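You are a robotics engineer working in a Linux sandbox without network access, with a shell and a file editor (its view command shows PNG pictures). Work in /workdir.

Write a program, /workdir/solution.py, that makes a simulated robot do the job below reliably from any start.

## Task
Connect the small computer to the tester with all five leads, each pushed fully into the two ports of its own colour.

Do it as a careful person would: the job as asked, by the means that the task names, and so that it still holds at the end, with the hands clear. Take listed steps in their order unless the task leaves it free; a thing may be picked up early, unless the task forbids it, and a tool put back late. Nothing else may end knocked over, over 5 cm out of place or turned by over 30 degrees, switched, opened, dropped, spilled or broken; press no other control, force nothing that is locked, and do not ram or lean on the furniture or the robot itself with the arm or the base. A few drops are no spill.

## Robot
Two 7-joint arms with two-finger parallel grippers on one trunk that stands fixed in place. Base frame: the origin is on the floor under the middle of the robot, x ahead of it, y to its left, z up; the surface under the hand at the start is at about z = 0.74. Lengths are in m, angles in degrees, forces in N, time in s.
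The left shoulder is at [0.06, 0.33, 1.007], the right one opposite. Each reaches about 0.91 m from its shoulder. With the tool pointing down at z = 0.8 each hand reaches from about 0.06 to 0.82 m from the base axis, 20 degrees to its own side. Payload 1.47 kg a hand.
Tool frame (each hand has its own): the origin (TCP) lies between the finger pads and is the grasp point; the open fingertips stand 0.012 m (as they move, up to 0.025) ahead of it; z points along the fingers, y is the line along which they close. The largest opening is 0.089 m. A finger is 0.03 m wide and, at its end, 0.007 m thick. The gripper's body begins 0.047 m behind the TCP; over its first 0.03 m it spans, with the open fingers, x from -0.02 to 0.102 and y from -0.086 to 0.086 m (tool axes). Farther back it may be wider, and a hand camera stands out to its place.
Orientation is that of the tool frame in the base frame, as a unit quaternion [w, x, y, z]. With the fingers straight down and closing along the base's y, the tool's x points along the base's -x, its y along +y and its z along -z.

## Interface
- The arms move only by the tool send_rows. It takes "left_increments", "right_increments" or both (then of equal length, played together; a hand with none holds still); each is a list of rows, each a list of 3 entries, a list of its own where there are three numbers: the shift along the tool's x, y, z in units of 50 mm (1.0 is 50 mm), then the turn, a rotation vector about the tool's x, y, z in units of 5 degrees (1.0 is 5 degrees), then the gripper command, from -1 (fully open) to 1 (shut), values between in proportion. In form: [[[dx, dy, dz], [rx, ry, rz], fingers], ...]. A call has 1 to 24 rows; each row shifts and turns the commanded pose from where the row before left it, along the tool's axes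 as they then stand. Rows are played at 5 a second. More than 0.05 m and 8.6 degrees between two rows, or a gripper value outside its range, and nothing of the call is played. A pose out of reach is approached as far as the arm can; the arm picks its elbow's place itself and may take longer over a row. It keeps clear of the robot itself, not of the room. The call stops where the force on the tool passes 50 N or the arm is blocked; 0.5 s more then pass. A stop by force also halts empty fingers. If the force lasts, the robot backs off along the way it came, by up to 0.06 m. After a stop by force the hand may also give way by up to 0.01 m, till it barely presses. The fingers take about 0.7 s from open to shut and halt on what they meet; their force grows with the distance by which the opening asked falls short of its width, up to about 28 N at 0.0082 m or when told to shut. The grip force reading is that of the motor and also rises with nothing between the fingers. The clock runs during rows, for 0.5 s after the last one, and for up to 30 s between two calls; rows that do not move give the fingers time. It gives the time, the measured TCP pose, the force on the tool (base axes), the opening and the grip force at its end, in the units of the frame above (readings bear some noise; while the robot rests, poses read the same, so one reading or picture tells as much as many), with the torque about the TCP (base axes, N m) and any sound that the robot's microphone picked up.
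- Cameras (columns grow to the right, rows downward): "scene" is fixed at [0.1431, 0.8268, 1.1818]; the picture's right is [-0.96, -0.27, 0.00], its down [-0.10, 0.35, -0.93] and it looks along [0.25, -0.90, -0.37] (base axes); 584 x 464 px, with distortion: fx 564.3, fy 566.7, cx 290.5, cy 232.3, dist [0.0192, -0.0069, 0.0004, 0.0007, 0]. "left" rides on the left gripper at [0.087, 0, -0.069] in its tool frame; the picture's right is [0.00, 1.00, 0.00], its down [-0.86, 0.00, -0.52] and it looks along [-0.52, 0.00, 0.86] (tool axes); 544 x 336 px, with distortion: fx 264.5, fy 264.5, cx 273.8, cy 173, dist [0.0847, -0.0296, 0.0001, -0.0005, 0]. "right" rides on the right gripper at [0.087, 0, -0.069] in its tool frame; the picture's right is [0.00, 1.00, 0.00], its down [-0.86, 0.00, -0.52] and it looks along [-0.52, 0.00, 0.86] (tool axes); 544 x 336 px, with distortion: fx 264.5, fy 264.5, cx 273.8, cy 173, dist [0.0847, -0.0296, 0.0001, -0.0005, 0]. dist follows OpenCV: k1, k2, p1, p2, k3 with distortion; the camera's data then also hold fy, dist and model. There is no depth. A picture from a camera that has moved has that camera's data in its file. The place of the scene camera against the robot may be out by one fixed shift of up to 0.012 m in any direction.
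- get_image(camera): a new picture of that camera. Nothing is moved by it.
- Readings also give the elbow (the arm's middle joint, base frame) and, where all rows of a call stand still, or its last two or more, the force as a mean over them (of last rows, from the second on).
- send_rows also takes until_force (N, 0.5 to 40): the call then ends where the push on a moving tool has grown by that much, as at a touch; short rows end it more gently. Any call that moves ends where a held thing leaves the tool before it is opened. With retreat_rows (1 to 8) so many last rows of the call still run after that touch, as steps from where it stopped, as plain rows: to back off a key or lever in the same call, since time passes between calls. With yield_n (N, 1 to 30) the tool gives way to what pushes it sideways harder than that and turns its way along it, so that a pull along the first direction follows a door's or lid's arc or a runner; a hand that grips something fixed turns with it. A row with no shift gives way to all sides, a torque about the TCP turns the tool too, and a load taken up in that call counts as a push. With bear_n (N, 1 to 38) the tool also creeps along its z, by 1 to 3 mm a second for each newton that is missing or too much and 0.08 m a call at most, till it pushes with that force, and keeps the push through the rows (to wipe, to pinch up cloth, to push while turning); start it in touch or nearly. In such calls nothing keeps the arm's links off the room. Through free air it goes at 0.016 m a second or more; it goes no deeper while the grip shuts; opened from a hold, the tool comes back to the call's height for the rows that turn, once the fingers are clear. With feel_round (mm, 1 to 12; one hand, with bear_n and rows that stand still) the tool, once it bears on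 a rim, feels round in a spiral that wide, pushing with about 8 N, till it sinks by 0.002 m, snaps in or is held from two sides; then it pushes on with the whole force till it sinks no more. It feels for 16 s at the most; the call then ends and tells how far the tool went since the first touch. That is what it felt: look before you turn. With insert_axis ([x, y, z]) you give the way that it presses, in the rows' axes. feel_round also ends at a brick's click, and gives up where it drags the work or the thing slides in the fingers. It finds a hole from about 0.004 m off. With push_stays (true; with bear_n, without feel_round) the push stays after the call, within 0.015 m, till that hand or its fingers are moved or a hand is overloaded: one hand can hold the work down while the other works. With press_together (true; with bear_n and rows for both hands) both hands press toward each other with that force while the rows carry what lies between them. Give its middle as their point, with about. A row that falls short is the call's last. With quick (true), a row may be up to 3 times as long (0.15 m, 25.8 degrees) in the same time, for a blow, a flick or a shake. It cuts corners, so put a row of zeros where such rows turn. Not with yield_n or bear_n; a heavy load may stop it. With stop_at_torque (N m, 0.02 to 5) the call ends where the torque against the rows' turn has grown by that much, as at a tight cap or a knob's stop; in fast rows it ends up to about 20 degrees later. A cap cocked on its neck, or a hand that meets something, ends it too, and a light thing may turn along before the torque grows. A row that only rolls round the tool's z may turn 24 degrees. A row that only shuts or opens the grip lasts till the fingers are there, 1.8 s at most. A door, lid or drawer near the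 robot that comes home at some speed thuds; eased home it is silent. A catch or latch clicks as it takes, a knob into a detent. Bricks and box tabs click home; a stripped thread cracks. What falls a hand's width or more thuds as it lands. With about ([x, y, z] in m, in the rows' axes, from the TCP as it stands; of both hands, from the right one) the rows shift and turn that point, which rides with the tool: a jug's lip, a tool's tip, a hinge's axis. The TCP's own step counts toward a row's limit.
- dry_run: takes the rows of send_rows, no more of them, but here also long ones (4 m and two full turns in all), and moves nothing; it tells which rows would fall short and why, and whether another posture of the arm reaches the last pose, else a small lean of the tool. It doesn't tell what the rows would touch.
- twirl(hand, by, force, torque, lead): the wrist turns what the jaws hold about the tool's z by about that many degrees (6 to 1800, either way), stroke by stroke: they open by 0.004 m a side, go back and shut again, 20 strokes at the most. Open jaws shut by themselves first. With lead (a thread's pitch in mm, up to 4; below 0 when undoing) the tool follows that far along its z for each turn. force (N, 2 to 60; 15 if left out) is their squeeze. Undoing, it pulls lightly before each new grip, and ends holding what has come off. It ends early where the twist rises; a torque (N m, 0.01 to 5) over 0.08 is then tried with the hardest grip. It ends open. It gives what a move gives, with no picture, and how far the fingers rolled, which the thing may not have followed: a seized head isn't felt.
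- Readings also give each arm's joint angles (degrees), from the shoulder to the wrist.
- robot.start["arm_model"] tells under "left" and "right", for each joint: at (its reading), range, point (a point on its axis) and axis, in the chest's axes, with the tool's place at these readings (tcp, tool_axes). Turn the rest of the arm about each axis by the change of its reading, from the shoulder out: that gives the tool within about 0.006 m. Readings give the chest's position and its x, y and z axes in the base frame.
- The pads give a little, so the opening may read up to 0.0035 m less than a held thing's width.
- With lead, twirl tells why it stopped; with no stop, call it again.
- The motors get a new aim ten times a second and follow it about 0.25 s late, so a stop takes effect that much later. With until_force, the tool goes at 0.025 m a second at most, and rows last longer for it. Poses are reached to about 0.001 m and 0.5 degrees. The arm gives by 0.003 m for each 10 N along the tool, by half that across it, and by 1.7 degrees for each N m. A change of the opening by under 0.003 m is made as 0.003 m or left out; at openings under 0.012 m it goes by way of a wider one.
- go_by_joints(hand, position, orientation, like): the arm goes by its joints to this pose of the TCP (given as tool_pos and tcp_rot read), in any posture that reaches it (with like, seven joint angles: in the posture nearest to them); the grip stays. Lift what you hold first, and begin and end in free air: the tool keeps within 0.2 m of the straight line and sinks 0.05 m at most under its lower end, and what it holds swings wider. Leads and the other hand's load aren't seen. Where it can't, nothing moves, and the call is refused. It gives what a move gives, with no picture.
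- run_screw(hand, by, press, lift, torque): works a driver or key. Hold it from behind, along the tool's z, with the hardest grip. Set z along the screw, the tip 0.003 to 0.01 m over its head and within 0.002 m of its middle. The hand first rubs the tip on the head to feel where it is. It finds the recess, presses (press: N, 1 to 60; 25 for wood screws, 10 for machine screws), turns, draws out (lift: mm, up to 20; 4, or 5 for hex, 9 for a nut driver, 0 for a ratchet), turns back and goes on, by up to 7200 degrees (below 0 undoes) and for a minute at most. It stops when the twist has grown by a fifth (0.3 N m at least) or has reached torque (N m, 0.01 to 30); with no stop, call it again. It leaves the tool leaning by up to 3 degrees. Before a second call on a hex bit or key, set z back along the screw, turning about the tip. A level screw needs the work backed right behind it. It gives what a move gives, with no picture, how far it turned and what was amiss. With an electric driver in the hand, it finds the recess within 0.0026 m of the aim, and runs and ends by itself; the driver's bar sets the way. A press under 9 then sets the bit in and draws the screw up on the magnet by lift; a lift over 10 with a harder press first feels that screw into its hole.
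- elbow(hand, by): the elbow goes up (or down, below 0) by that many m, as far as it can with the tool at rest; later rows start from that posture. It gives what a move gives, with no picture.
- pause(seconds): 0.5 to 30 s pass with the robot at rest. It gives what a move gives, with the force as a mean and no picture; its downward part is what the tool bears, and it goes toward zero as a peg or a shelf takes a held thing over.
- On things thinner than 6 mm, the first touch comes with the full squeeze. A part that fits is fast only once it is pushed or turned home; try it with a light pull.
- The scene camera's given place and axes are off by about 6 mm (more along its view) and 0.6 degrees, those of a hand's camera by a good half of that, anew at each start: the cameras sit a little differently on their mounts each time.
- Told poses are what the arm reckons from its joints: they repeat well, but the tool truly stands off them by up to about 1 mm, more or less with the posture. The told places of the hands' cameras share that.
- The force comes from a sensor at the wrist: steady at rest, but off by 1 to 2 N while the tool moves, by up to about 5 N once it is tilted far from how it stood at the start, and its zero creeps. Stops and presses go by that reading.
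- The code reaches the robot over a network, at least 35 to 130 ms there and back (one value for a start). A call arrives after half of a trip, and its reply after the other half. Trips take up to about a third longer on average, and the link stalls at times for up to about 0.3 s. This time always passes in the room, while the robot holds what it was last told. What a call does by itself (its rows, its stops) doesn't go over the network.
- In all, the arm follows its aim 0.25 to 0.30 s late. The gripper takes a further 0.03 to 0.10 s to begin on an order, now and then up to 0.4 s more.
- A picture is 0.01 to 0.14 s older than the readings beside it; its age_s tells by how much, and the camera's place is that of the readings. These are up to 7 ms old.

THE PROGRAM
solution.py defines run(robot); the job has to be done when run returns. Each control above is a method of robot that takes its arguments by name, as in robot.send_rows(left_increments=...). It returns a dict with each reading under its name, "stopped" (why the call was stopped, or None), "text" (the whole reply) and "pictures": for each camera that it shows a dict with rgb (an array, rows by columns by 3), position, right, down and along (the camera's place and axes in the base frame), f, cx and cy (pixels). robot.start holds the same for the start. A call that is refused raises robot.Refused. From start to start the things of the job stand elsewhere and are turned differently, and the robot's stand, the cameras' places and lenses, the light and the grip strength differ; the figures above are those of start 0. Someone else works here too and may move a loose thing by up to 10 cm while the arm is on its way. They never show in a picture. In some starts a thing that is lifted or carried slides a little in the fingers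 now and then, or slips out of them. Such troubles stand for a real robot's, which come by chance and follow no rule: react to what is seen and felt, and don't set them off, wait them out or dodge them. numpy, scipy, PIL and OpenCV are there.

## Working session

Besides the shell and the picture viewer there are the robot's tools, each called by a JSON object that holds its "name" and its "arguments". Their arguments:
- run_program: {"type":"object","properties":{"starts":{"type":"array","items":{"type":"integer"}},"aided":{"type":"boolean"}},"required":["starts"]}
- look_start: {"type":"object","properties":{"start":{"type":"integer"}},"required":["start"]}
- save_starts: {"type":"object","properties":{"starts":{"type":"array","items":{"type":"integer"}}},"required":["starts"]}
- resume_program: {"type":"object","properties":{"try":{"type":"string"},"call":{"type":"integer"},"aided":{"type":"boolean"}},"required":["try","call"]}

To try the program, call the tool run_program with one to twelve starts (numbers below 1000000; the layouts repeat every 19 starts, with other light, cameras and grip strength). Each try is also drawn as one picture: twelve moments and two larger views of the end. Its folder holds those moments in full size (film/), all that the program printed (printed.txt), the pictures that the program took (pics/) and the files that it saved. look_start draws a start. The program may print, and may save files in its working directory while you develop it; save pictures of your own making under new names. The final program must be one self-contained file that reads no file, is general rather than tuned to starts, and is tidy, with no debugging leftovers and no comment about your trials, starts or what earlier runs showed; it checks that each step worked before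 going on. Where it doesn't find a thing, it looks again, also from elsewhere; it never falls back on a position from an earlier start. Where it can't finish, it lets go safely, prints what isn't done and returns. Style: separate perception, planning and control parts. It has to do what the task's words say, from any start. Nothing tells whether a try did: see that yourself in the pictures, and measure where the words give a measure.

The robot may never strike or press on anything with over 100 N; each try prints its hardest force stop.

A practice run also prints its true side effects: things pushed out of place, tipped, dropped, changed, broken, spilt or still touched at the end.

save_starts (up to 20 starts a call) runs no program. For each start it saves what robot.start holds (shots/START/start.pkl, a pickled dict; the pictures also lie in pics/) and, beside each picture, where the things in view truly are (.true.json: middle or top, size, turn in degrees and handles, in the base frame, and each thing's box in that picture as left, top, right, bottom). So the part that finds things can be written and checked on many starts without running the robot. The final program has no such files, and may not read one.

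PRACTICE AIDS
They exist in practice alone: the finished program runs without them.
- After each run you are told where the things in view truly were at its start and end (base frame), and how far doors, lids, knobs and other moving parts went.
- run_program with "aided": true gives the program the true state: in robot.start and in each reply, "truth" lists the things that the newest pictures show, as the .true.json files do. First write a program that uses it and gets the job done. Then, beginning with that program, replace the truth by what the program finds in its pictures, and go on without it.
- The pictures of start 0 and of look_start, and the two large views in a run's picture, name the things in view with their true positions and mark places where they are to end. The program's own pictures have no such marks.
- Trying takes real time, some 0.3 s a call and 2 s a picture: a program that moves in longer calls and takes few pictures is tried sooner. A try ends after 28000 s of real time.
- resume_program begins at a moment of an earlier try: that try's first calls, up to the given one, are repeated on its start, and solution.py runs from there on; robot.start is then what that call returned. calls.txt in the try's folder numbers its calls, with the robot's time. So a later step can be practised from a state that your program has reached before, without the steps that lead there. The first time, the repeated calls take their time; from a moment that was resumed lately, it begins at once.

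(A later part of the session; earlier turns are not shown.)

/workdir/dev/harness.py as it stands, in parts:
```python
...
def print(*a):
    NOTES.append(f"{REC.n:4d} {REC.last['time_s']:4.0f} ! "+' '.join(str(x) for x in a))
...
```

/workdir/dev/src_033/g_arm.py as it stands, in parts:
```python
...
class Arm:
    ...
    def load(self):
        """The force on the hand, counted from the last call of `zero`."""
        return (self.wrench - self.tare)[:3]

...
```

View /workdir/dev/out/m163.png

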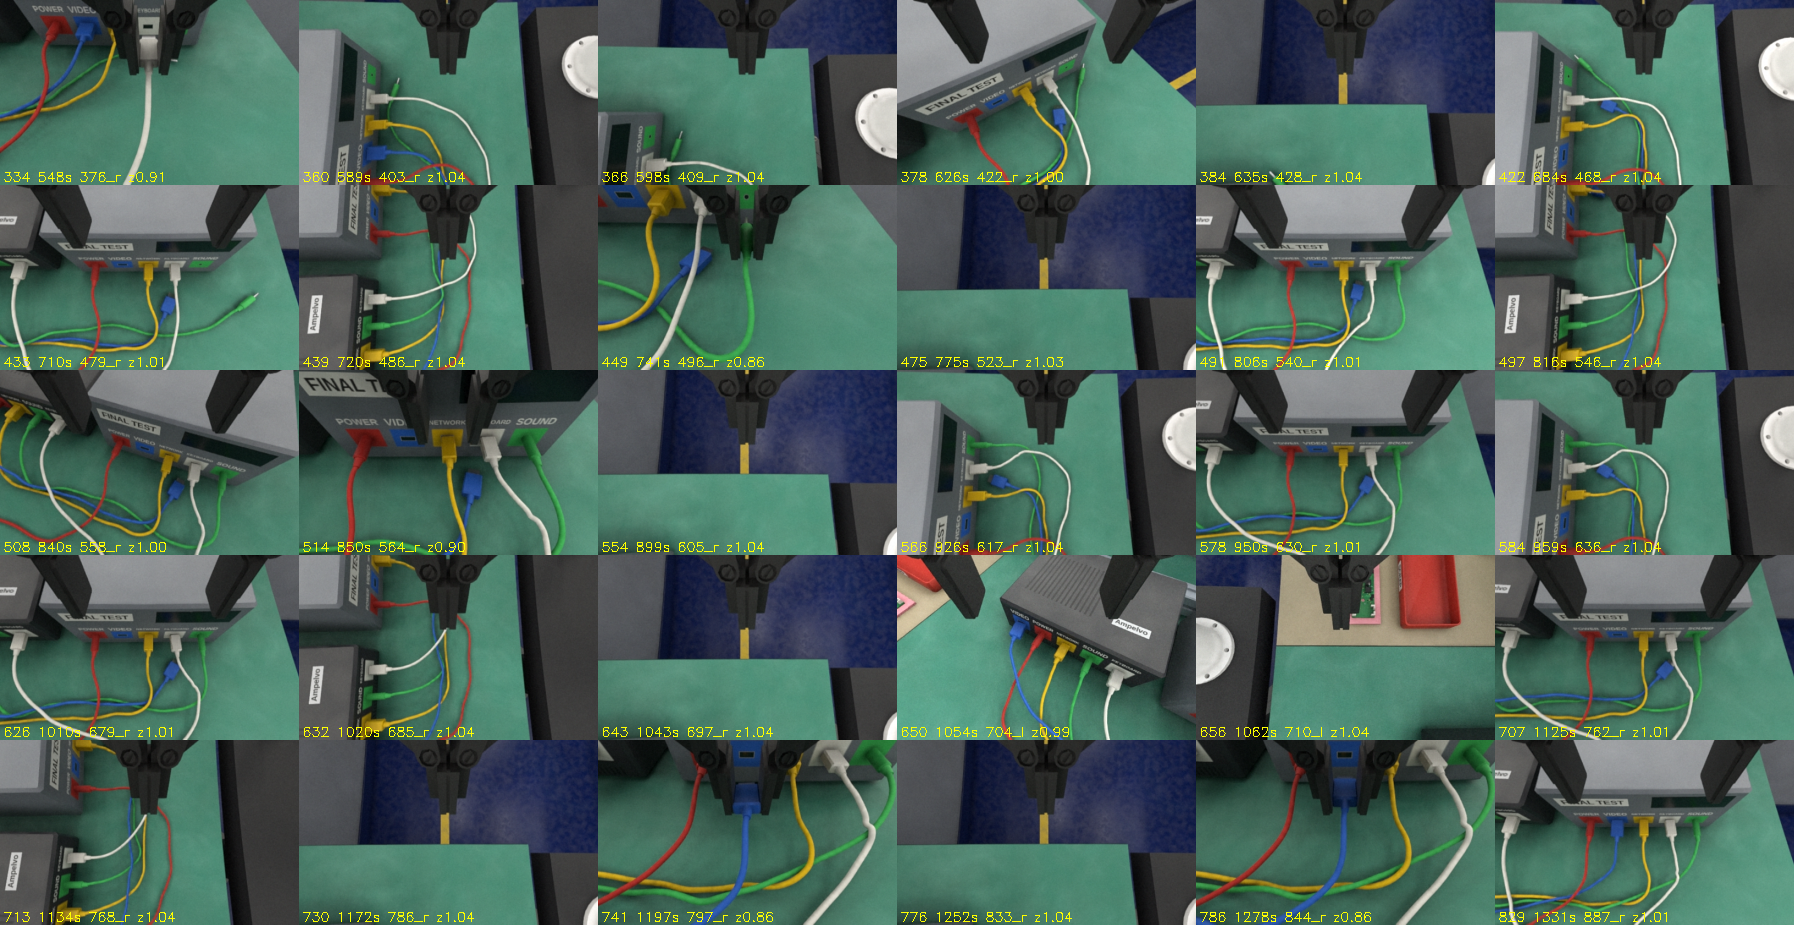

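View /workdir/dev/out/m.png

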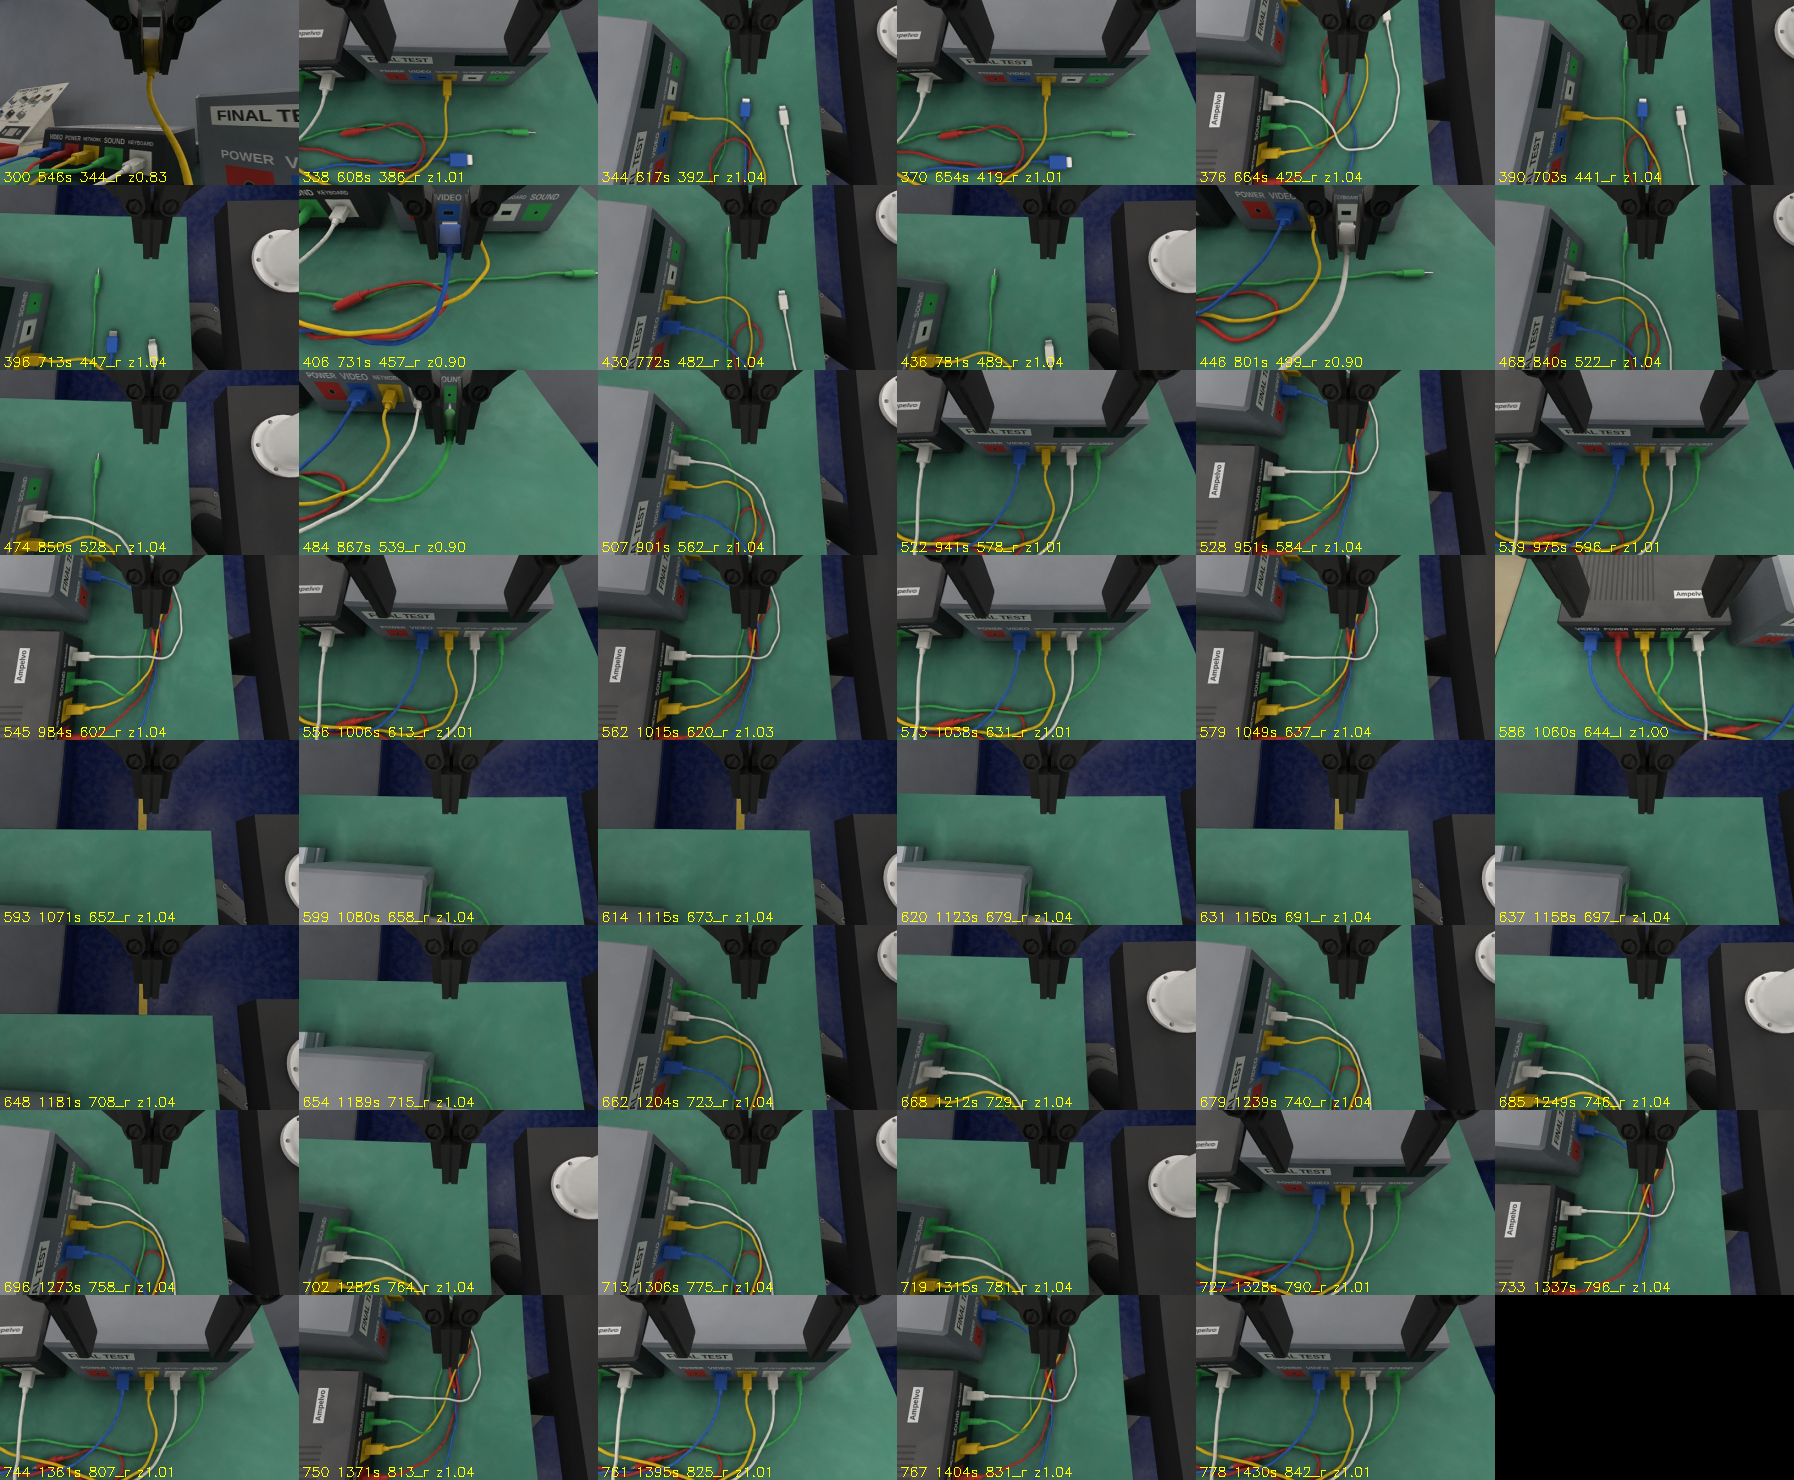

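```bash
cd /workdir/dev; ls ../runs/033_start163/film; python - <<'EOF'
import glob,json,os,numpy as np
d='../runs/033_start163'
gets=[l.split() for l in open(d+'/calls.txt') if 'get_image' in l]
fs=sorted([f for f in glob.glob(d+'/pics/*.png') if not os.path.basename(f).startswith('000')],key=lambda f:int(os.path.basename(f).split('_')[0]))
from collections import Counter
rows=[]
for g,f in zip(gets,fs):
    j=json.load(open(f[:-4]+'.json')); rows.append((g[0],os.path.basename(f)[:-4],tuple(np.round(np.array(j['position'])*1000).astype(int).tolist())))
print(j.keys())
print('; '.join(f"{a} {b.split('_')[0]}{b.split('_')[1][0]} {c}" for a,b,c in rows if int(a)>200).replace(', ',' '))
EOF
awk '{d=$2-p; p=$2; printf "%s:%.1f%s ", $1,d,($4=="get_image"?"I":($4=="go_by_joints"?"J":""))}' ../runs/033_start163/calls.txt | tr ' ' '\n' | sed -n '1,300p' | grep -v ':1.[01]$' | tr '\n' ' '
```

```text
00_0s.png
01_41s.png
02_87s.png
03_154s.png
04_223s.png
05_323s.png
06_445s.png
07_609s.png
08_792s.png
09_977s.png
10_1147s.png
11_1333s.png
dict_keys(['position', 'right', 'down', 'along', 'f', 'cx', 'cy', 'fy', 'dist', 'model', 'age_s'])
203 235l (378 61 1006); 206 238r (384 -225 1006); 208 240r (354 -239 1036); 210 243r (360 -459 1036); 212 245r (343 -151 905); 218 251r (276 -141 902); 220 254r (316 -141 863); 242 277r (384 -224 1007); 244 279r (354 -238 1037); 246 281r (361 -458 1036); 248 283r (315 -218 905); 254 290r (277 -184 905); 256 292r (319 -184 864); 275 312r (383 -226 1007); 277 314r (354 -237 1036); 279 317r (361 -459 1035); 281 319r (404 -185 907); 287 325r (276 -227 903); 289 327r (318 -226 864); 307 346r (384 -224 1007); 309 348r (354 -239 1036); 311 351r (361 -458 1036); 313 353r (348 -18 1036); 320 361r (384 -224 1007); 322 363r (354 -239 1036); 324 365r (361 -459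 1036); 326 367r (345 -17 1036); 328 369r (272 -318 906); 334 376r (281 -270 906); 336 378r (323 -270 864); 358 401r (384 -224 1006); 360 403r (354 -238 1036); 362 405r (360 -458 1036); 364 407r (346 -18 1038); 366 409r (330 -342 1036); 368 411r (468 -376 1037); 376 420r (384 -224 1006); 378 422r (370 -202 996); 380 424r (363 -232 995); 382 426r (354 -238 1036); 384 428r (360 -458 1036); 386 430r (365 -225 900); 420 466r (383 -225 1006); 422 468r (354 -239 1036); 424 470r (361 -459 1036); 426 472r (346 -18 1038); 433 479r (383 -225 1006); 435 482r (353 -238 1036); 437 484r (361 -458 1037); 439 486r (348 -18 1037); 441 488r (397 -348 904); 447 494r (277 -314 903); 449 496r (318 -313 864); 471 519r (384 -226 1008); 473 521r (354 -238 1035); 475 523r (360 -459 1035); 477 525r (348 -18 1039); 479 527r (371 -237 974); 491 540r (384 -227 1007); 493 542r (353 -238 1036); 495 544r (361 -459 1035); 497 546r (348 -17 1038); 504 554r (384 -225 1007); 506 556r (370 -203 996); 508 558r (363 -232 995); 510 560r (354 -238 1035); 512 562r (360 -459 1036); 514 564r (365 -224 899); 550 601r (384 -225 1006); 552 603r (354 -239 1036); 554 605r (362 -458 1036); 556 607r (348 -18 1037); 564 615r (384 -224 1007); 566 617r (354 -239 1036); 568 620r (360 -459 1035); 570 622r (349 -18 1037); 578 630r (383 -225 1006); 580 632r (370 -202 995); 582 634r (364 -232 996); 584 636r (353 -238 1036); 586 638r (362 -459 1036); 588 640r (365 -225 900); 626 679r (383 -225 1006); 628 681r (355 -239 1036); 630 683r (360 -457 1036); 632 685r (348 -19 1038); 639 693r (383 -224 1006); 641 695r (354 -239 1036); 643 697r (361 -458 1036); 645 699r (347 -17 1036); 648 702l (378 62 1007); 650 704l (365 40 995); 652 706l (356 67 996); 654 708l (344 73 1036); 656 710l (334 292 1037); 658 712l (353 148 901); 704 759l (376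 62 1007); 707 762r (385 -225 1006); 709 764r (354 -238 1036); 711 766r (361 -458 1035); 713 768r (348 -18 1038); 726 782r (384 -224 1007); 728 784r (354 -238 1036); 730 786r (361 -459 1036); 732 788r (324 -184 906); 739 795r (277 -186 903); 741 797r (320 -184 864); 772 829r (384 -224 1008); 774 831r (354 -238 1035); 776 833r (361 -459 1036); 778 835r (262 -195 906); 784 841r (280 -185 905); 786 844r (320 -184 865); 823 881r (384 -224 1007); 826 884l (386 72 1006); 829 887r (383 -224 1007)
1:2.9 2:1.8 3:0.1I 4:2.7 5:0.1I 6:3.0 7:0.1I 8:3.5 9:2.0 10:0.1I 11:2.6 12:0.1I 13:3.2 14:0.1I 15:5.5 16:0.1I 17:2.7 18:0.1I 19:3.4 20:0.1I 21:3.7 22:2.8 23:0.1I 24:2.7 25:0.1I 26:3.8 27:0.1I 28:3.3 29:0.1I 30:2.8 31:0.1I 32:3.7 33:0.0I 34:1.4 35:1.2 36:2.0 37:1.2 38:11.4 39:0.1I 40:3.4 41:0.1I 42:1.3 43:2.2 55:1.2 58:5.2 60:1.4 61:0.1I 62:3.3 63:0.1I 64:2.6 65:0.1I 66:3.2 67:0.1I 68:1.5 69:1.3 70:2.0 72:11.5 73:2.3 74:0.1I 75:3.2 76:0.1I 77:1.2 78:2.7 89:1.2 90:1.3 93:5.3 95:1.2 96:0.1I 97:3.3 98:0.1I 99:2.3 100:0.1I 101:2.6 102:0.1I 103:1.4 104:1.2 105:2.0 106:1.2 107:10.6 108:0.1I 109:3.2 110:0.1I 111:1.2 112:2.6 127:1.3 130:5.3 132:1.2 133:0.1I 134:3.3 135:0.1I 136:2.2 137:0.1I 138:2.4 139:0.1I 140:1.3 141:1.5 142:2.1 144:11.5 145:0.8 146:0.1I 147:9.9 148:0.1I 149:1.2 150:2.2 162:1.2 165:5.3 167:1.2 168:0.1I 169:1.9 170:0.1I 171:2.8 172:0.1I 173:1.9 174:0.1I 175:2.3 176:0.1I 177:1.4 178:1.2 179:2.0 181:6.0 182:0.1I 183:3.2 184:0.1I 185:1.4 186:2.2 200:5.3 202:1.2 203:0.1I 204:2.7 205:2.0 206:0.1I 207:3.5 208:0.1I 209:2.6 210:0.1I 211:3.4 212:0.1I 213:1.4 214:1.2 215:2.0 216:1.3 217:6.0 218:0.1I 219:3.1 220:0.1I 221:1.3 222:2.1 237:1.2 239:5.4 241:1.2 242:0.1I 243:3.5 244:0.1I 245:2.6 246:0.1I 247:3.1 248:0.1I 249:1.3 250:1.2 251:2.0 253:7.7 254:0.1I 255:3.2 256:0.1I 257:1.3 258:2.2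 272:5.2 274:1.2 275:0.1I 276:3.5 277:0.1I 278:2.5 279:0.1I 280:3.1 281:0.1I 282:1.3 283:1.2 284:2.1 286:6.2 287:0.1I 288:3.2 289:0.1I 290:1.3 291:2.6 
```

View /workdir/runs/033_start163/film.png

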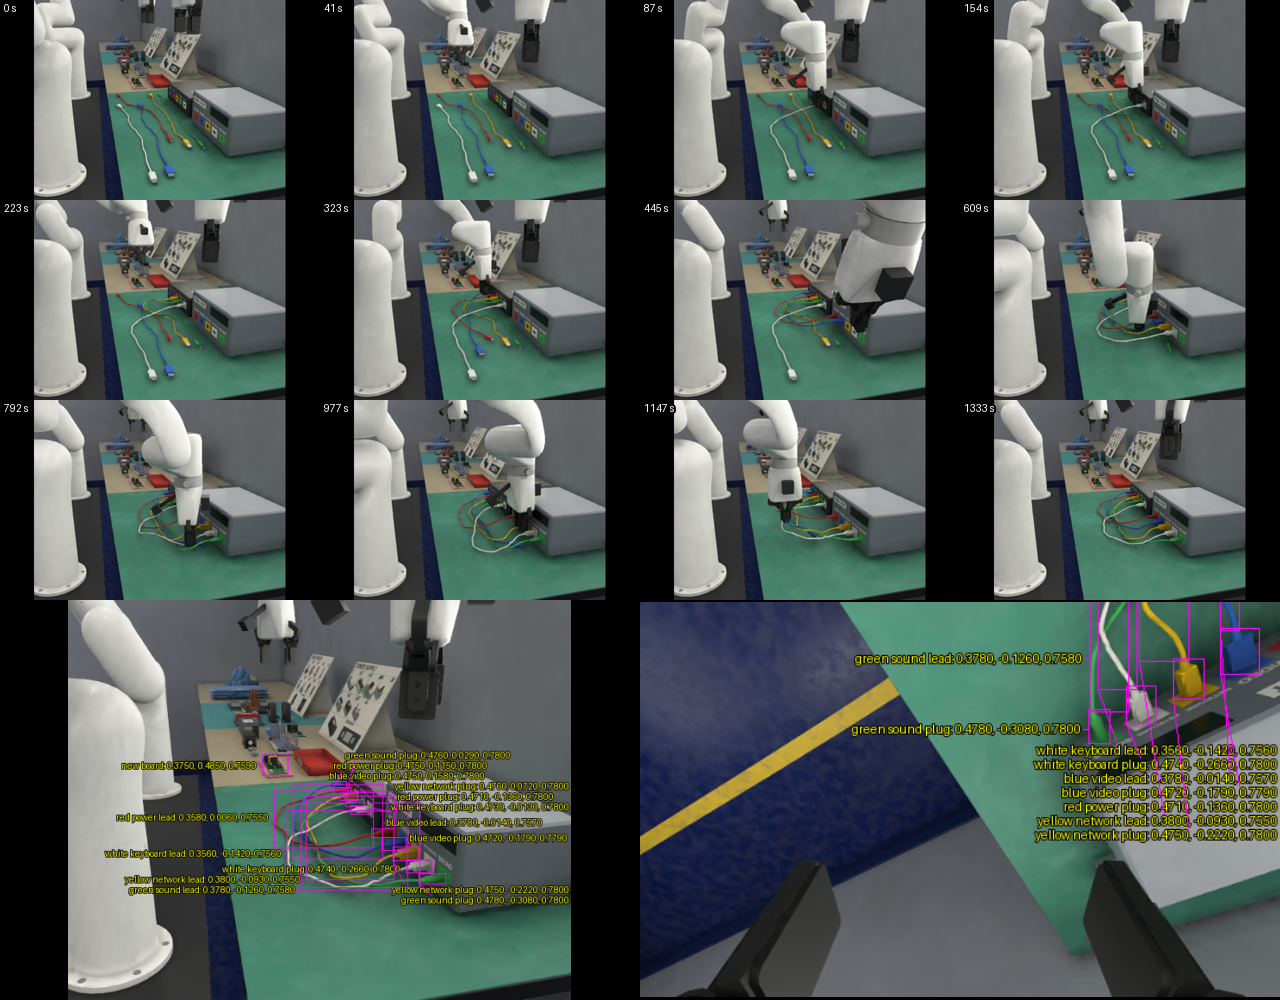

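```bash
cd /workdir; sed -n 1,330p src/e_plan.py
```

```text
# ==============================================================================
# Planning
# ==============================================================================

def looking_at(point, distance, yaw, tilt):
    """The tool pose that puts a point in the middle of the hand camera's picture."""
    axes = tool_axes(yaw, tilt)
    return Pose(point - axes @ CAMERA_IN_TOOL.apply([0.0, 0.0, distance]), axes)


def panel_search_poses(side):
    return [Pose(np.array([x, side * y, 0.99]), tool_axes(side * yaw * DEG, 12 * DEG))
            for x, y, yaw in ((0.36, 0.18, 0), (0.3, 0.3, 10), (0.46, 0.16, -15), (0.3, 0.16, 0))]


def calibration_poses(panel, side):
    """Looks at a panel from directions different enough to tell the camera's mount."""
    return [looking_at(panel.pose.p, distance, panel.place[3] + side * yaw * DEG, tilt * DEG)
            for distance, yaw, tilt in ((0.26, 5, -5), (0.23, 42, 22), (0.23, -27, 22))]


def survey_poses(panel, side):
    """Looks down at the mat, from the likeliest places on."""
    spots = ((-0.13, 0.06), (-0.13, 0.28), (-0.13, -0.16), (-0.24, 0.16), (-0.02, 0.2))
    points = panel.pose.apply([[ahead, side * aside, -PORT_HEIGHT] for ahead, aside in spots])
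    points[:, 0] = np.maximum(points[:, 0], 0.33)
    return [looking_at(point, 0.3, side * 90 * DEG, -22 * DEG) for point in points]


def inspection_poses(panel, side):
    """Looks at the plugs in a panel, steeply enough to tell how deep they sit."""
    return [looking_at(panel.pose.apply([-0.02, side * aside, 0.0]), 0.24,
                       panel.place[3] + side * yaw * DEG, tilt * DEG)
            for aside, yaw, tilt in ((0.0, 0, -12), (0.03, 30, -5), (-0.03, -20, -5))]


def parking_pose(side):
    return Pose(np.array([0.38, side * 0.42, 1.04]), tool_axes(side * 30 * DEG))


# ---- Room for the hand -------------------------------------------------------

def surface_points(corners, spacing=9 * MM):
    """Points all over a six-sided solid, given by its corners in the order of `grid`."""
    cube = corners.reshape(2, 2, 2, 3)
    counts = [int(np.linalg.norm(np.diff(cube, axis=k), axis=-1).max() / spacing) + 2
              for k in range(3)]
    shares = grid(*(np.linspace(0, 1, count) for count in counts))
    shares = shares[(shares % 1 == 0).any(axis=1)]
    a, b, c = (np.c_[1 - shares[:, k], shares[:, k]] for k in range(3))
    return np.einsum("ni,nj,nk,ijkd->nd", a, b, c, cube)


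@lru_cache(maxsize=None)
def hand_points(opening_mm):
    """Points on the hand in the tool frame: fingers, body, plug box and camera."""
    body = (([-21, -52, -77], [21, 52, -47]), ([-38, -52, -160], [38, 52, -82]),
            ([-57, -18, -125], [-30, 18, -82]), ([68, -20, -100], [104, 20, -52]))
    solids = finger_solids(opening_mm * MM) + [box_corners(*box) * MM for box in body]
    return np.vstack([surface_points(corners) for corners in solids])


def clearance(points, panels):
    """How far points keep from the devices and from the plugs in them."""
    least = np.inf
    for panel in panels:
        local = panel.pose.inverse().apply(points)
        boxes = [panel.case()]
        for colour in panel.plugged:
            y, half = (panel.colours.index(colour) - 2) * PORT_PITCH, KINDS[colour].width / 2
            boxes.append(([-BODY_LENGTH - 2 * BOOT_LENGTH, y - half, -PORT_HEIGHT],
                          [0.0, y + half, KINDS[colour].height / 2]))
        for low, high in boxes:
            least = min(least, np.maximum(low - local, local - high).max(axis=1).min())
    return least


def hand_clearance(tool, opening, panels):
    return clearance(tool.apply(hand_points(int(np.ceil(opening / MM)))), panels)


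def outward_yaw(pose, side):
    """A pose's yaw toward a hand's own side, counted within the wrist's range."""
    return wrap(side * pose.heading, WRIST_MIDDLE)


def arm_allows(tool, side):
    """Whether the wrist can turn the hand to a pose's yaw, and the arm has room to fold for it."""
    inward = np.arctan2(SHOULDER_Y - side * tool.p[1], tool.p[0] - SHOULDER_X)
    outward = outward_yaw(tool, side)
    wrist = tool.apply([0.0, 0.0, -HAND_LENGTH])
    fold = np.hypot(wrist[0] - SHOULDER_X, side * wrist[1] - SHOULDER_Y)
    return (abs(outward - WRIST_MIDDLE) < 175 * DEG and -15 * DEG < outward + inward < 355 * DEG
            and (fold > 0.24 or tool.R[2, 2] < -np.cos(12 * DEG)))


# ---- Grasps ------------------------------------------------------------------

GRASP_TILT = 4 * DEG
GRASP_SETBACK = 6 * MM
TIP_GAP = 1.2 * MM
RAKE_GAP = 0.6 * MM
MEETING_TILT = 70 * DEG
WORKING_GAP = 80 * MM  # from a wall, for a square grasp


@dataclass
class Grasp:
    """A way to get at a plug: the fingers land on the mat, then slide along it.

    A "square" grasp holds the body so that the plug can be pushed in, a "pinch"
    holds the body or the cord in any way, and a "rake" draws the cord away
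    from a wall with shut fingers.
    """

    plug: Plug
    style: str
    landing: Pose
    opening: float
    cost: float
    slide: np.ndarray = field(default_factory=lambda: np.zeros(3))

    @property
    def tool(self):
        return self.landing.shifted(self.slide)


def standing_on_mat(point, axes, opening, gap):
    """The tool pose with the fingers round a point and their lowest corner near the mat."""
    half = opening / 2 + FINGER_THICKNESS
    corners = grid([-FINGER_HALF_WIDTH + 2 * MM, FINGER_HALF_WIDTH - 2 * MM], [-half, half],
                   [FINGER_REACH]) @ axes.T
    height = TABLE_Z + gap - corners[:, 2].min()
    depth = (point[2] - height) / axes[2, 2]
    return Pose(point - depth * axes[:, 2], axes)


def clutter_cost(view, clutter, tool, opening, ahead=0.0):
    """The area of other leads in the way: it counts most between the fingers.

    ahead is how far the plug sticks out in front of them.
    """
    half = opening / 2 + FINGER_THICKNESS
    spots = grid(np.arange(-FINGER_HALF_WIDTH - ahead, FINGER_HALF_WIDTH + MM / 2, MM),
                 np.arange(-half, half + MM / 2, MM), [FINGER_REACH])
    inner, beside = abs(spots[:, 1]) < opening / 2, spots[:, 0] >= -FINGER_HALF_WIDTH
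    weights = np.where(beside, np.where(inner, 2.0, 0.5), 0.5 * inner)
    points = tool.apply(spots) * [1, 1, 0] + UP * (TABLE_Z + 3 * MM)
    return float(weights @ ramp(sample(clutter, view.project(points)), 0.3, 0.7))


def square_pose(plug, opening, back=0.0, aside=0.0):
    point = plug.pose.apply([-FINGER_HALF_WIDTH - GRASP_SETBACK - back, aside, 0.0])
    return standing_on_mat(point, tool_axes(plug.pose.heading, GRASP_TILT), opening, TIP_GAP)


def square_grasps(view, clutter, plug):
    """Straight down on the body, or from beyond the tip, sweeping crossing cords back."""
    sticks_out = GRASP_SETBACK + plug.kind.tip_length
    for slack, aside in ((4, 0), (3, 0), (2, 0), (3, 1.2), (3, -1.2)):
        opening = plug.kind.width + 2 * slack * MM
        for back in (0, 2, 4):
            tool = square_pose(plug, opening, back * MM, aside * MM)
            awkward = 4 * back + 3 * (4 - slack + abs(aside))
            yield Grasp(plug, "square", tool, opening,
                        awkward + clutter_cost(view, clutter, tool, opening, sticks_out))
    opening, unsafe = plug.kind.width + 7 * MM, np.maximum(clutter, hidden_mask(view, []))
    for sweep in np.arange(12, 55, 6) * MM:
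        landing, slide = square_pose(plug, opening, -sweep), -sweep * plug.pose.R[:, 0]
        cost = 2 * clutter_cost(view, unsafe, landing, opening, max(sticks_out - sweep, 0.0))
        yield Grasp(plug, "square", landing, opening, cost + 15 + 0.5 * sweep / MM, slide)


def stretches(plug):
    """Parts of a lead as long as a finger is wide, from the plug on.

    Each is given as a cost, points on its axis, its heading, width and height.
    """
    kind = plug.kind
    for cost, middle in ((0, -BODY_LENGTH / 2), (6, -2 * MM)):
        points = plug.pose.apply(grid(middle + np.array([0.015, 0.0, -0.015]), [0.0], [0.0]))
        yield cost, points, plug.pose.heading, kind.width, kind.height
    for k in range(3, len(plug.cord) - 3):
        points = plug.cord[k - 3:k + 4]
        x, y, _ = points[0] - points[-1]
        yield 10 + 3 * k, points, np.arctan2(y, x), kind.cord, kind.cord


def pinches(view, clutter, plug, parts=None):
    """Fingers round the body or the cord, with the hand either way round."""
    for cost, points, heading, width, height in parts or stretches(plug):
        is_body = height > 6 * MM
        opening, gap = width + 9 * MM, TIP_GAP if is_body else -1.5 * MM
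        for flip, tilt in grid([0, 1], np.arange(-36, 37, 9) if is_body else [0]):
            axes = tool_axes(heading + flip * np.pi, tilt * DEG)
            tool = standing_on_mat(points.mean(axis=0), axes, opening, gap)
            awkward = 20 * flip + 1.5 * abs(tilt)
            yield Grasp(plug, "pinch", tool, opening,
                        70 + cost + awkward + clutter_cost(view, clutter, tool, opening))


def tugs(views, plug, found, side):
    """Pinches anywhere on a lead's cord, the nearer to the plug the better."""
    clutters = [clutter_map(view, plug) for view in views]
    for middle, heading in found:
        k = np.argmin([np.linalg.norm(view.project(middle) - view.centre) for view in views])
        outward = heading if side > 0 else heading - np.pi
        cost = 0.4 * np.linalg.norm(middle - plug.middle) / MM
        yield from pinches(views[k], clutters[k], plug,
                           [(cost, middle[None], outward, plug.kind.cord, plug.kind.cord)])


def rake_gap(width, height, lean):
    """How near to a lead's axis leaning fingers can land; None if they would ride over it."""
    sine, cosine = np.sin(lean), np.cos(lean)
    step_out, step_up = FINGER_STEP @ [[cosine, -sine], [sine, cosine]] + [0.0, RAKE_GAP]
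    if step_up > height + 0.3 * MM:
        return width / 2 + 0.8 * height * np.tan(lean)
    if step_up < 0.52 * height:
        return width / 2 + step_out + 0.8 * (height - step_up) * np.tan(lean)
    return None


def rakes(view, clutter, plug, panels):
    """Shut fingers, leaning away from a wall, set down between it and the lead."""
    parts = list(stretches(plug))
    for cost, points, heading, width, height in parts[:14] + parts[14:50:3]:
        stroke = max(WORKING_GAP - clearance(points, panels), 25 * MM) + min(0.5 * cost, 40) * MM
        for skew, lean, spare, flip in grid([0, -12, 12], [22, 27, 32, 38], [2.5, 1], [0, 1]):
            gap = rake_gap(width, height, lean * DEG)
            if gap is None:
                continue
            yaw = heading + skew * DEG + flip * np.pi
            across = turn(yaw)[:, 1]
            sign = max((1, -1), key=lambda s: clearance(points + s * 0.02 * across, panels))
            out, middle = sign * across, points.mean(axis=0)
            edge = middle + (((points - middle) @ out).min() - gap - spare * MM) * out
            axes = tool_axes(yaw, 0.0, -sign * lean * DEG)
            low_edge = axes @ [0.0, sign * FINGER_THICKNESS, FINGER_REACH]
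            landing = Pose(edge * [1, 1, 0] + UP * (TABLE_Z + RAKE_GAP) - low_edge, axes)
            awkward = 0.4 * (lean + abs(skew)) - 3 * spare + 20 * flip
            yield Grasp(plug, "rake", landing, 0.0,
                        80 + 0.5 * cost + awkward + 0.5 * clutter_cost(view, clutter, landing, 0.0),
                        (stroke + gap) * out)


def cheapest(grasps, side, panels, tried):
    """The best of the grasps that the hand has room for.

    It shuns those that were tried in vain, and those from which the wrist would
    have to turn the plug the long way round, which puts a loop in its cord.
    """
    def cost(grasp):
        alike = [np.linalg.norm(old.landing.p - grasp.landing.p) < 12 * MM
                 for old in tried if old.style == grasp.style]
        looping = grasp.style != "rake" and all(outward_yaw(pose, side) > 250 * DEG
                                                for pose in (grasp.plug.pose, grasp.landing))
        return grasp.cost + 25 * len(alike) + 40 * sum(alike) + 200 * looping

    for grasp in sorted(grasps, key=cost):
        if all(arm_allows(pose, side) and hand_clearance(pose, grasp.opening, panels) > 3 * MM
               for pose in (grasp.landing, grasp.tool)):
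            return replace(grasp, cost=cost(grasp))
    return None


def best_grasp(view, plug, side, panels, tried):
    clutter = clutter_map(view, plug)
    grasps = [*square_grasps(view, clutter, plug), *pinches(view, clutter, plug)]
    if clearance(plug.cord[:12], panels) < WORKING_GAP:
        grasps += rakes(view, clutter, plug, panels)
    return cheapest(grasps, side, panels, tried)


def pressing_hold(colour):
    """The pose in the tool frame of a plug taken in its port: deep, since it may droop."""
    lying = Plug(colour, lying_pose([0.0, 0.0, TABLE_Z + KINDS[colour].height / 2], 0.0))
    return square_pose(lying, lying.kind.width).shifted(-4 * MM * UP).inverse() @ lying.pose


def centred_in_hand(tool, plug):
    """A plug's pose in the tool frame, once the fingers have closed on it."""
    held = tool.inverse() @ plug.pose
    ahead = held.R[:, 0] * [1, 0, 1] / np.hypot(held.R[0, 0], held.R[2, 0])
    across = np.array([0.0, 1.0, 0.0])
    return Pose(held.p * [1, 0, 1], np.c_[ahead, across, np.cross(ahead, across)])


def axis_rise(kind, gripped_width):
    """How much higher the axis of a rolled plug lay above the mat than that of a flat one."""
    slant = np.arccos(min(gripped_width / kind.diagonal, 1.0))
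    roll = np.arctan2(kind.height, kind.width) + slant * np.sign(kind.width - gripped_width)
    return (kind.width * np.sin(roll) + kind.height * np.cos(roll) - kind.height) / 2


def meeting_pose(panels, colour, side):
    """The tool pose in which a hand holds a plug up for the other hand."""
    x, y, _ = np.mean([panel.port(colour).p for panel in panels], axis=0)
    point = np.array([np.clip(x - 0.08, 0.42, 0.47), side * np.clip(side * y, -0.1, 0.06),
                      TABLE_Z + 0.15])
    inward = np.arctan2(SHOULDER_Y - side * point[1], point[0] - SHOULDER_X)
    return Pose(point, tool_axes(-0.7 * side * inward, MEETING_TILT))


def tip_pose(plug_pose, roll):
    """Fingers round a plug's metal tip from ahead, rolled about the plug's axis."""
    return plug_pose @ Pose(np.array([FINGER_REACH + 3 * MM, 0.0, 0.0]),
                            turn(roll=roll) @ tool_axes(0.0, -90 * DEG))


def roll_needed(kind, body_width, tip_width):
    """How far to roll a plug to lay it flat, given the widths felt at its body and its tip."""
    if body_width < kind.height + 0.6 * MM or tip_width < kind.tip_height + 0.8 * MM:
        return 90 * DEG
    return 0.0 if abs(tip_width - kind.tip_width) < 0.35 * MM else 45 * DEG


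# ---- Order and places --------------------------------------------------------

def sidedness(plug, side, panels):
    """How plainly a plug is the end of its lead that belongs on a side; below 0 if it is not."""
    if any(plug.colour in panel.plugged for panel in panels):
        return np.inf
    between_devices = np.mean([panel.place[1] for panel in panels])
    return side * (plug.middle[1] - between_devices + 0.15 * np.sin(plug.pose.heading))


def covering(grasp, port, side):
    """How likely the cord from a port is to come to lie in the way of a grasp, from 0 to 1."""
    ahead, aside, _ = port.inverse().apply([grasp.plug.middle, grasp.landing.p]).T
```

```bash
cd /workdir; sed -n 328,506p src/e_plan.py; grep -E "survey|DO |aside" runs/032_start144/notes.txt | sed -n '11,32p' | cut -c1-150; grep -E "survey|DO |aside|!" runs/032_start145/notes.txt | sed -n '14,50p' | cut -c1-130
```

```text
def covering(grasp, port, side):
    """How likely the cord from a port is to come to lie in the way of a grasp, from 0 to 1."""
    ahead, aside, _ = port.inverse().apply([grasp.plug.middle, grasp.landing.p]).T
    return max(ramp(side * aside, 0.06, 0.0) * ramp(ahead, -0.24, -0.16))


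def next_grasp(grasps, panel, side):
    """The grasp to make now: an easy one, whose cord will not get in the way of the others.

    The grasps are given in the order of their ports, from the inner end on.
    """
    def cost(rank):
        grasp = grasps[rank]
        total = grasp.cost + 4 * rank
        if grasp.style == "square":
            port = panel.port(grasp.plug.colour)
            after = [replace(panel, plugged={grasp.plug.colour})]
            for other in grasps[:rank] + grasps[rank + 1:]:
                blocked = hand_clearance(other.landing, other.opening, after) < 3 * MM
                total += (100 + other.cost) * blocked
                total += (35 if other.style == "square" else 150) * covering(other, port, side)
        return total

    return grasps[min(range(len(grasps)), key=cost)]


def into_working_area(points, panels):
    """The nearest points in front of the devices that are well inside the bench's edges."""
    x, y = np.mean([panel.place[:2] for panel in panels], axis=0)
    return np.clip(points, [x - 0.21, y - 0.33, -np.inf], [x - 0.05, y + 0.33, np.inf])


def tug_end(tool, plug, panels):
    """Where to take a pinched cord, to draw its plug toward the middle of the mat."""
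    middle = np.mean([panel.pose.apply([-0.2, 0.0, 0.0]) for panel in panels], axis=0)
    way = (middle - plug.middle) * [1, 1, 0]
    point = into_working_area(tool.p + 0.11 * way / np.linalg.norm(way), panels)
    return setting_down(Pose(point, tool.R), 20 * MM, panels).shifted(UP * PORT_HEIGHT)


def distance_to_lines(point, starts, end):
    """How far a point is from the straight lines that run from each start to the end."""
    ways = end - starts
    shares = np.clip(((point - starts) * ways).sum(axis=1) / ((ways ** 2).sum(axis=1) + 1e-9), 0, 1)
    return np.linalg.norm(starts + shares[:, None] * ways - point, axis=1)


def handy_yaw(plug, held, side):
    """The yaw to lay a held plug down at: outward, as far as the wrist can turn it there."""
    outward = wrap(side * plug.pose.heading, 90 * DEG)
    hand = outward_yaw(plug.pose @ held.inverse(), side)
    turned = np.clip(hand + np.clip(outward, 40 * DEG, 130 * DEG) - outward, -25 * DEG, 305 * DEG)
    return side * (outward + turned - hand)


def clear_place(views, plug, held, others, side, panels):
    """A pose nearby in which a plug lies free and handy.

    Its cord is to keep off the other plugs, and be neither taut nor slack enough to curl.
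    """
    step, xs, ys = 2.5 * MM, np.arange(0.2, 0.75, 2.5 * MM), np.arange(-0.55, 0.55, 2.5 * MM)
    cells = grid(xs, ys, [TABLE_Z + 2 * MM]).reshape(len(xs), len(ys), 3)
    room = room_map(views, plug.colour, panels, cells).astype(np.float32)
    yaw = handy_yaw(plug, held, side)
    spots = grid(np.arange(0.29, 0.62, 0.01), np.arange(-0.46, 0.461, 0.01), [plug.middle[2]])
    hands = spots + (lying_pose(np.zeros(3), yaw) @ held.inverse()).p
    along = spots[:, None] + np.outer([-20 * MM, 0.0, 20 * MM], turn(yaw)[:, 0])
    free = sample(room, (along[..., 1::-1] - [ys[0], xs[0]]) / step).min(axis=1)
    length = np.linalg.norm(spots - plug.middle, axis=1)
    cost = length + 8 * np.maximum(28 * MM - free, 0) + 3 * np.maximum(25 * MM - length, 0)
    for points in (spots, hands):
        cost += 20 * np.linalg.norm(points - into_working_area(points, panels), axis=1)
    for other in others:
        passing = distance_to_lines(other.middle, spots, plug.cord[:45][-1])
        cost += 6 * np.maximum(32 * MM - passing, 0)
    for panel in panels:
        if plug.colour in panel.plugged:
            anchor = panel.port(plug.colour).apply([-BODY_LENGTH - 4 * BOOT_LENGTH, 0.0, 0.0])
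            slack = CORD_LENGTH - np.linalg.norm(spots - anchor, axis=1)
            cost += 20 * np.maximum(0.02 - slack, 0) + 2 * np.maximum(slack - 0.11, 0)
    opening = plug.kind.width + 8 * MM
    for spot in spots[np.argsort(cost)]:
        placed = Plug(plug.colour, lying_pose(spot, yaw))
        if (clearance(spot[None], panels) > WORKING_GAP
                and hand_clearance(square_pose(placed, opening), opening, panels) > 12 * MM
                and hand_clearance(placed.pose @ held.inverse(), opening, panels) > 3 * MM):
            return placed.pose
    return plug.pose


def setting_down(tool, opening, panels):
    """The nearest tool pose on the mat, toward the robot, at which the hand has room."""
    floor = Pose(tool.p * [1, 1, 0] + UP * (TABLE_Z + FINGER_REACH + 2.5 * MM), tool.R)
    poses = (floor.shifted([-back, 0.0, 0.0]) for back in np.arange(0.0, 0.3, 0.02))
    return next((pose for pose in poses if hand_clearance(pose, opening, panels) > 0), floor)


# ---- Cords caught under a device ---------------------------------------------

def is_caught(plug, panel):
    """Whether a plug's cord runs under a device."""
    bare = [replace(panel, plugged=set())]
    gaps = np.array([clearance(point[None], bare) for point in plug.cord])
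    return gaps.min() < 2.5 * MM or gaps[-1] < 6 * MM


def tipping_pose(panel):
    """Shut fingers against a panel, near the middle of its upper edge."""
    height = panel.height - PORT_HEIGHT - 20 * MM + FINGER_REACH
    return Pose(panel.pose.apply([-FINGER_HALF_WIDTH, 0.0, height]), tool_axes(panel.place[3]))


def peeling_way(tool, panel, side):
    """Waypoints that draw a cord from under a device: low, to pass beneath its feet, then up."""
    inward, outward = panel.pose.R[:, 0], side * panel.pose.R[:, 1]
    room = np.clip((tool.p - panel.pose.p) @ inward + 0.17, 0.0, 0.13)
    lifted = tool.shifted(14 * MM * UP)
    drawn = lifted.shifted(10 * MM * outward - room * inward)
    return [lifted, drawn, drawn.shifted(0.06 * UP - 0.04 * inward)]


# ---- Ways --------------------------------------------------------------------

SAFE_Z = TABLE_Z + TESTER_HEIGHT + 2 * FINGER_REACH


def between(start, end, side, step):
    """Poses from start to end; the yaw goes the way round that the wrist allows."""
    first, last = (side * outward_yaw(pose, side) for pose in (start, end))
    upright = turn(-first) @ start.R
    bend = Rotation.from_matrix(upright.T @ turn(-last) @ end.R).as_rotvec()
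    angle = abs(last - first) + np.linalg.norm(bend)
    count = int(np.ceil(max(np.linalg.norm(end.p - start.p) / step, angle / (8.4 * DEG), 1)))
    return [Pose(start.p + share * (end.p - start.p),
                 turn(first + share * (last - first)) @ upright
                 @ Rotation.from_rotvec(share * bend).as_matrix())
            for share in np.arange(1, count + 1) / count]


def raised(pose, z):
    """The pose, lifted to the height z if it is lower."""
    return pose.shifted(UP * max(z - pose.p[2], 0.0))


def way_out(tool, side):
    """An upright pose a little way toward the parking place."""
    way = parking_pose(side).p - tool.p
    return Pose(tool.p + 60 * MM * way / np.linalg.norm(way), tool_axes(tool.heading))


def way_over(start, end):
    """Waypoints that cross above everything on the table."""
    return [raised(start, SAFE_Z), raised(end, SAFE_Z), end]


def carrying_way(start, end, side, held, panels):
    """Waypoints for a hand with a plug: low if there is room, so that the cord stays slack."""
    points = np.r_[hand_points(20), held.apply([[14 * MM, 0, 0], [0, 0, 0], [-40 * MM, 0, 0]])]
    lifted = raised(start, end.p[2])
    drawn_back = lifted.shifted([min(end.p[0] - 0.02 - start.p[0], 0.0), 0.0, 0.0])
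    needed = min(12 * MM, clearance(lifted.apply(points), panels) - MM)
    for way in ([lifted, end], [lifted, drawn_back, end]):
        poses = [pose for a, b in zip(way, way[1:]) for pose in between(a, b, side, 20 * MM)]
        if min(clearance(pose.apply(points), panels) for pose in poses) > needed:
            return way
    return way_over(start, end)


def close_look_pose(tool, opening, panels):
    """A look at a grasp from just above it, with the fingers out of the picture's way."""
    ahead = turn(tool.heading)[:, 0] * 45 * MM
    pose = tool.shifted(ahead + UP * 75 * MM)
    return pose if hand_clearance(pose, opening, panels) > 10 * MM else raised(pose, SAFE_Z)


def before_port(port, kind, held, gap, above=0.0):
    """The tool pose that holds a plug in line with a port, its tip a gap from the panel."""
    return port.advanced(x=-kind.tip_length - gap, z=above) @ held.inverse()

 212  340 r survey 2 ['r1.1sq0', 'b1.1sq0', 'y1.1sq0', 'w1.1sq0', 'g1.1ra90']
 214  343 r DO red square cost 0 slide 0 at [ 364. -204.] -67
 251  397 r survey 2 ['b1.1sq0', 'y1.1sq0', 'w1.1sq0', 'g1.1ra90']
 253  400 r DO blue square cost 0 slide 0 at [ 318. -271.] -88
 287  449 r survey 2 ['y1.1sq0', 'w1.1sq0', 'g1.1ra90']
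 289  452 r DO yellow square cost 0 slide 0 at [ 405. -240.] -90
 322  500 r survey 3 ['w1.1sq0', 'g1.1ra138']
 322  500 r DO green rake cost 138 slide 90 at [ 439. -259.] -102
 335  535 r survey 3 ['w1.1sq0', 'g1.1ra161']
 337  540 r DO white square cost 0 slide 0 at [ 275. -372.] -89
 371  603 r survey 3 ['g0.9ra164']
 371  603 r DO green rake cost 164 slide 112 at [ 457. -282.] -105
 523  815 r survey 4 ['g1.1pi170']
 523  815 r DO green pinch cost 170 slide 0 at [ 461. -294.] -84
 538  844 r survey 4 ['g1.1ra195']
 538  844 r DO green rake cost 195 slide 79 at [ 461. -294.] -84
 556  881 r survey 3 ['g0.9pi147']
 556  881 r DO green pinch cost 147 slide 0 at [ 454. -282.] -50
 560  890 r aside [ -54. -108.]
 611  966 r survey 3 ['g1.0NO']
 709 1110 r survey 2 ['g1.0sq148']
 711 1114 r DO green square cost 118 slide 0 at [ 388. -226.] -32
 245  434 l survey 2 ['b1.1sq0']
 247  436 l DO blue square cost 0 slide 0 at [371. 138.] 88
 287  508 r survey 4 ['r1.1sq9', 'b1.1sq0', 'y1.1ra91', 'w1.0sq0', 'g1.1ra85']
 289  513 r DO red square cost 9 slide 0 at [ 456. -424.] -94
 323  570 r survey 3 ['b1.1sq0', 'y1.1ra91', 'w1.0sq0', 'g1.1ra85']
 323  570 r DO yellow rake cost 91 slide 56 at [ 517. -298.] -127
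 334  599 r survey 2 ['b1.1sq0', 'y1.0ra108', 'w1.0sq0', 'g1.1ra85']
 334  599 r DO green rake cost 85 slide 55 at [ 521. -449.] -87
 345  627 r survey 2 ['b1.1sq0', 'y1.0ra108', 'w1.0sq0', 'g1.1sq2']
 345  627 r DO yellow rake cost 108 slide 56 at [ 476. -271.] -163
 350  638 ! the yellow lead is held back
 357  657 r survey 2 ['b1.1sq0', 'y1.0ra136', 'w1.0sq0', 'g1.1sq2']
 357  657 r DO yellow rake cost 136 slide 49 at [ 474. -266.] -165
 368  687 r survey 2 ['b1.1sq0', 'y1.0ra158', 'w1.0sq0', 'g1.1sq1']
 370  691 r DO blue square cost 0 slide 0 at [ 340. -338.] -94
 407  752 r survey 5 ['y0.7ra159', 'w1.0sq0', 'g1.1sq2']
 409  756 r DO white square cost 1 slide 0 at [ 453. -484.] -75
 412  761 ! something is in the way at the white plug
 426  788 r survey 5 ['y0.6ra158', 'w1.0sq46', 'g1.1sq3']
 426  788 r DO yellow rake cost 158 slide 46 at [ 465. -225.] 164
 431  805 ! HOOKED stopped in row 5 (right hand): the force on the tool changed by as muc [ 2.4  0.6 -1.9] [ 0.45 -0.27  0.83]
 446  834 r survey 5 ['y0.8ra186', 'w1.0sq46', 'g1.1sq2']
 448  838 r DO green square cost 1 slide 0 at [ 471. -444.] -121
 481  891 r survey 2 ['y1.0sq39', 'w1.0sq46']
 483  897 r DO yellow square cost 60 slide 54 at [ 458. -274.] 175
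 488  904 ! the yellow lead is held back
 497  924 r survey 2 ['y1.0sq72', 'w1.0sq46']
 499  929 r DO yellow square cost 121 slide 54 at [ 458. -274.] 175
 504  937 ! the yellow lead is held back
 513  957 r survey 2 ['w1.1sq46']
 515  960 r DO white square cost 46 slide 12 at [ 453. -484.] -75
 569 1050 r survey 5 ['y0.8sq83']
 571 1055 r DO yellow square cost 167 slide 42 at [ 456. -275.] 180
 576 1062 ! the yellow lead is held back
 590 1090 r survey 5 ['y0.7sq129']
 592 1095 r DO yellow square cost 232 slide 42 at [ 457. -276.] 179
 597 1103 ! the yellow lead is held back
```

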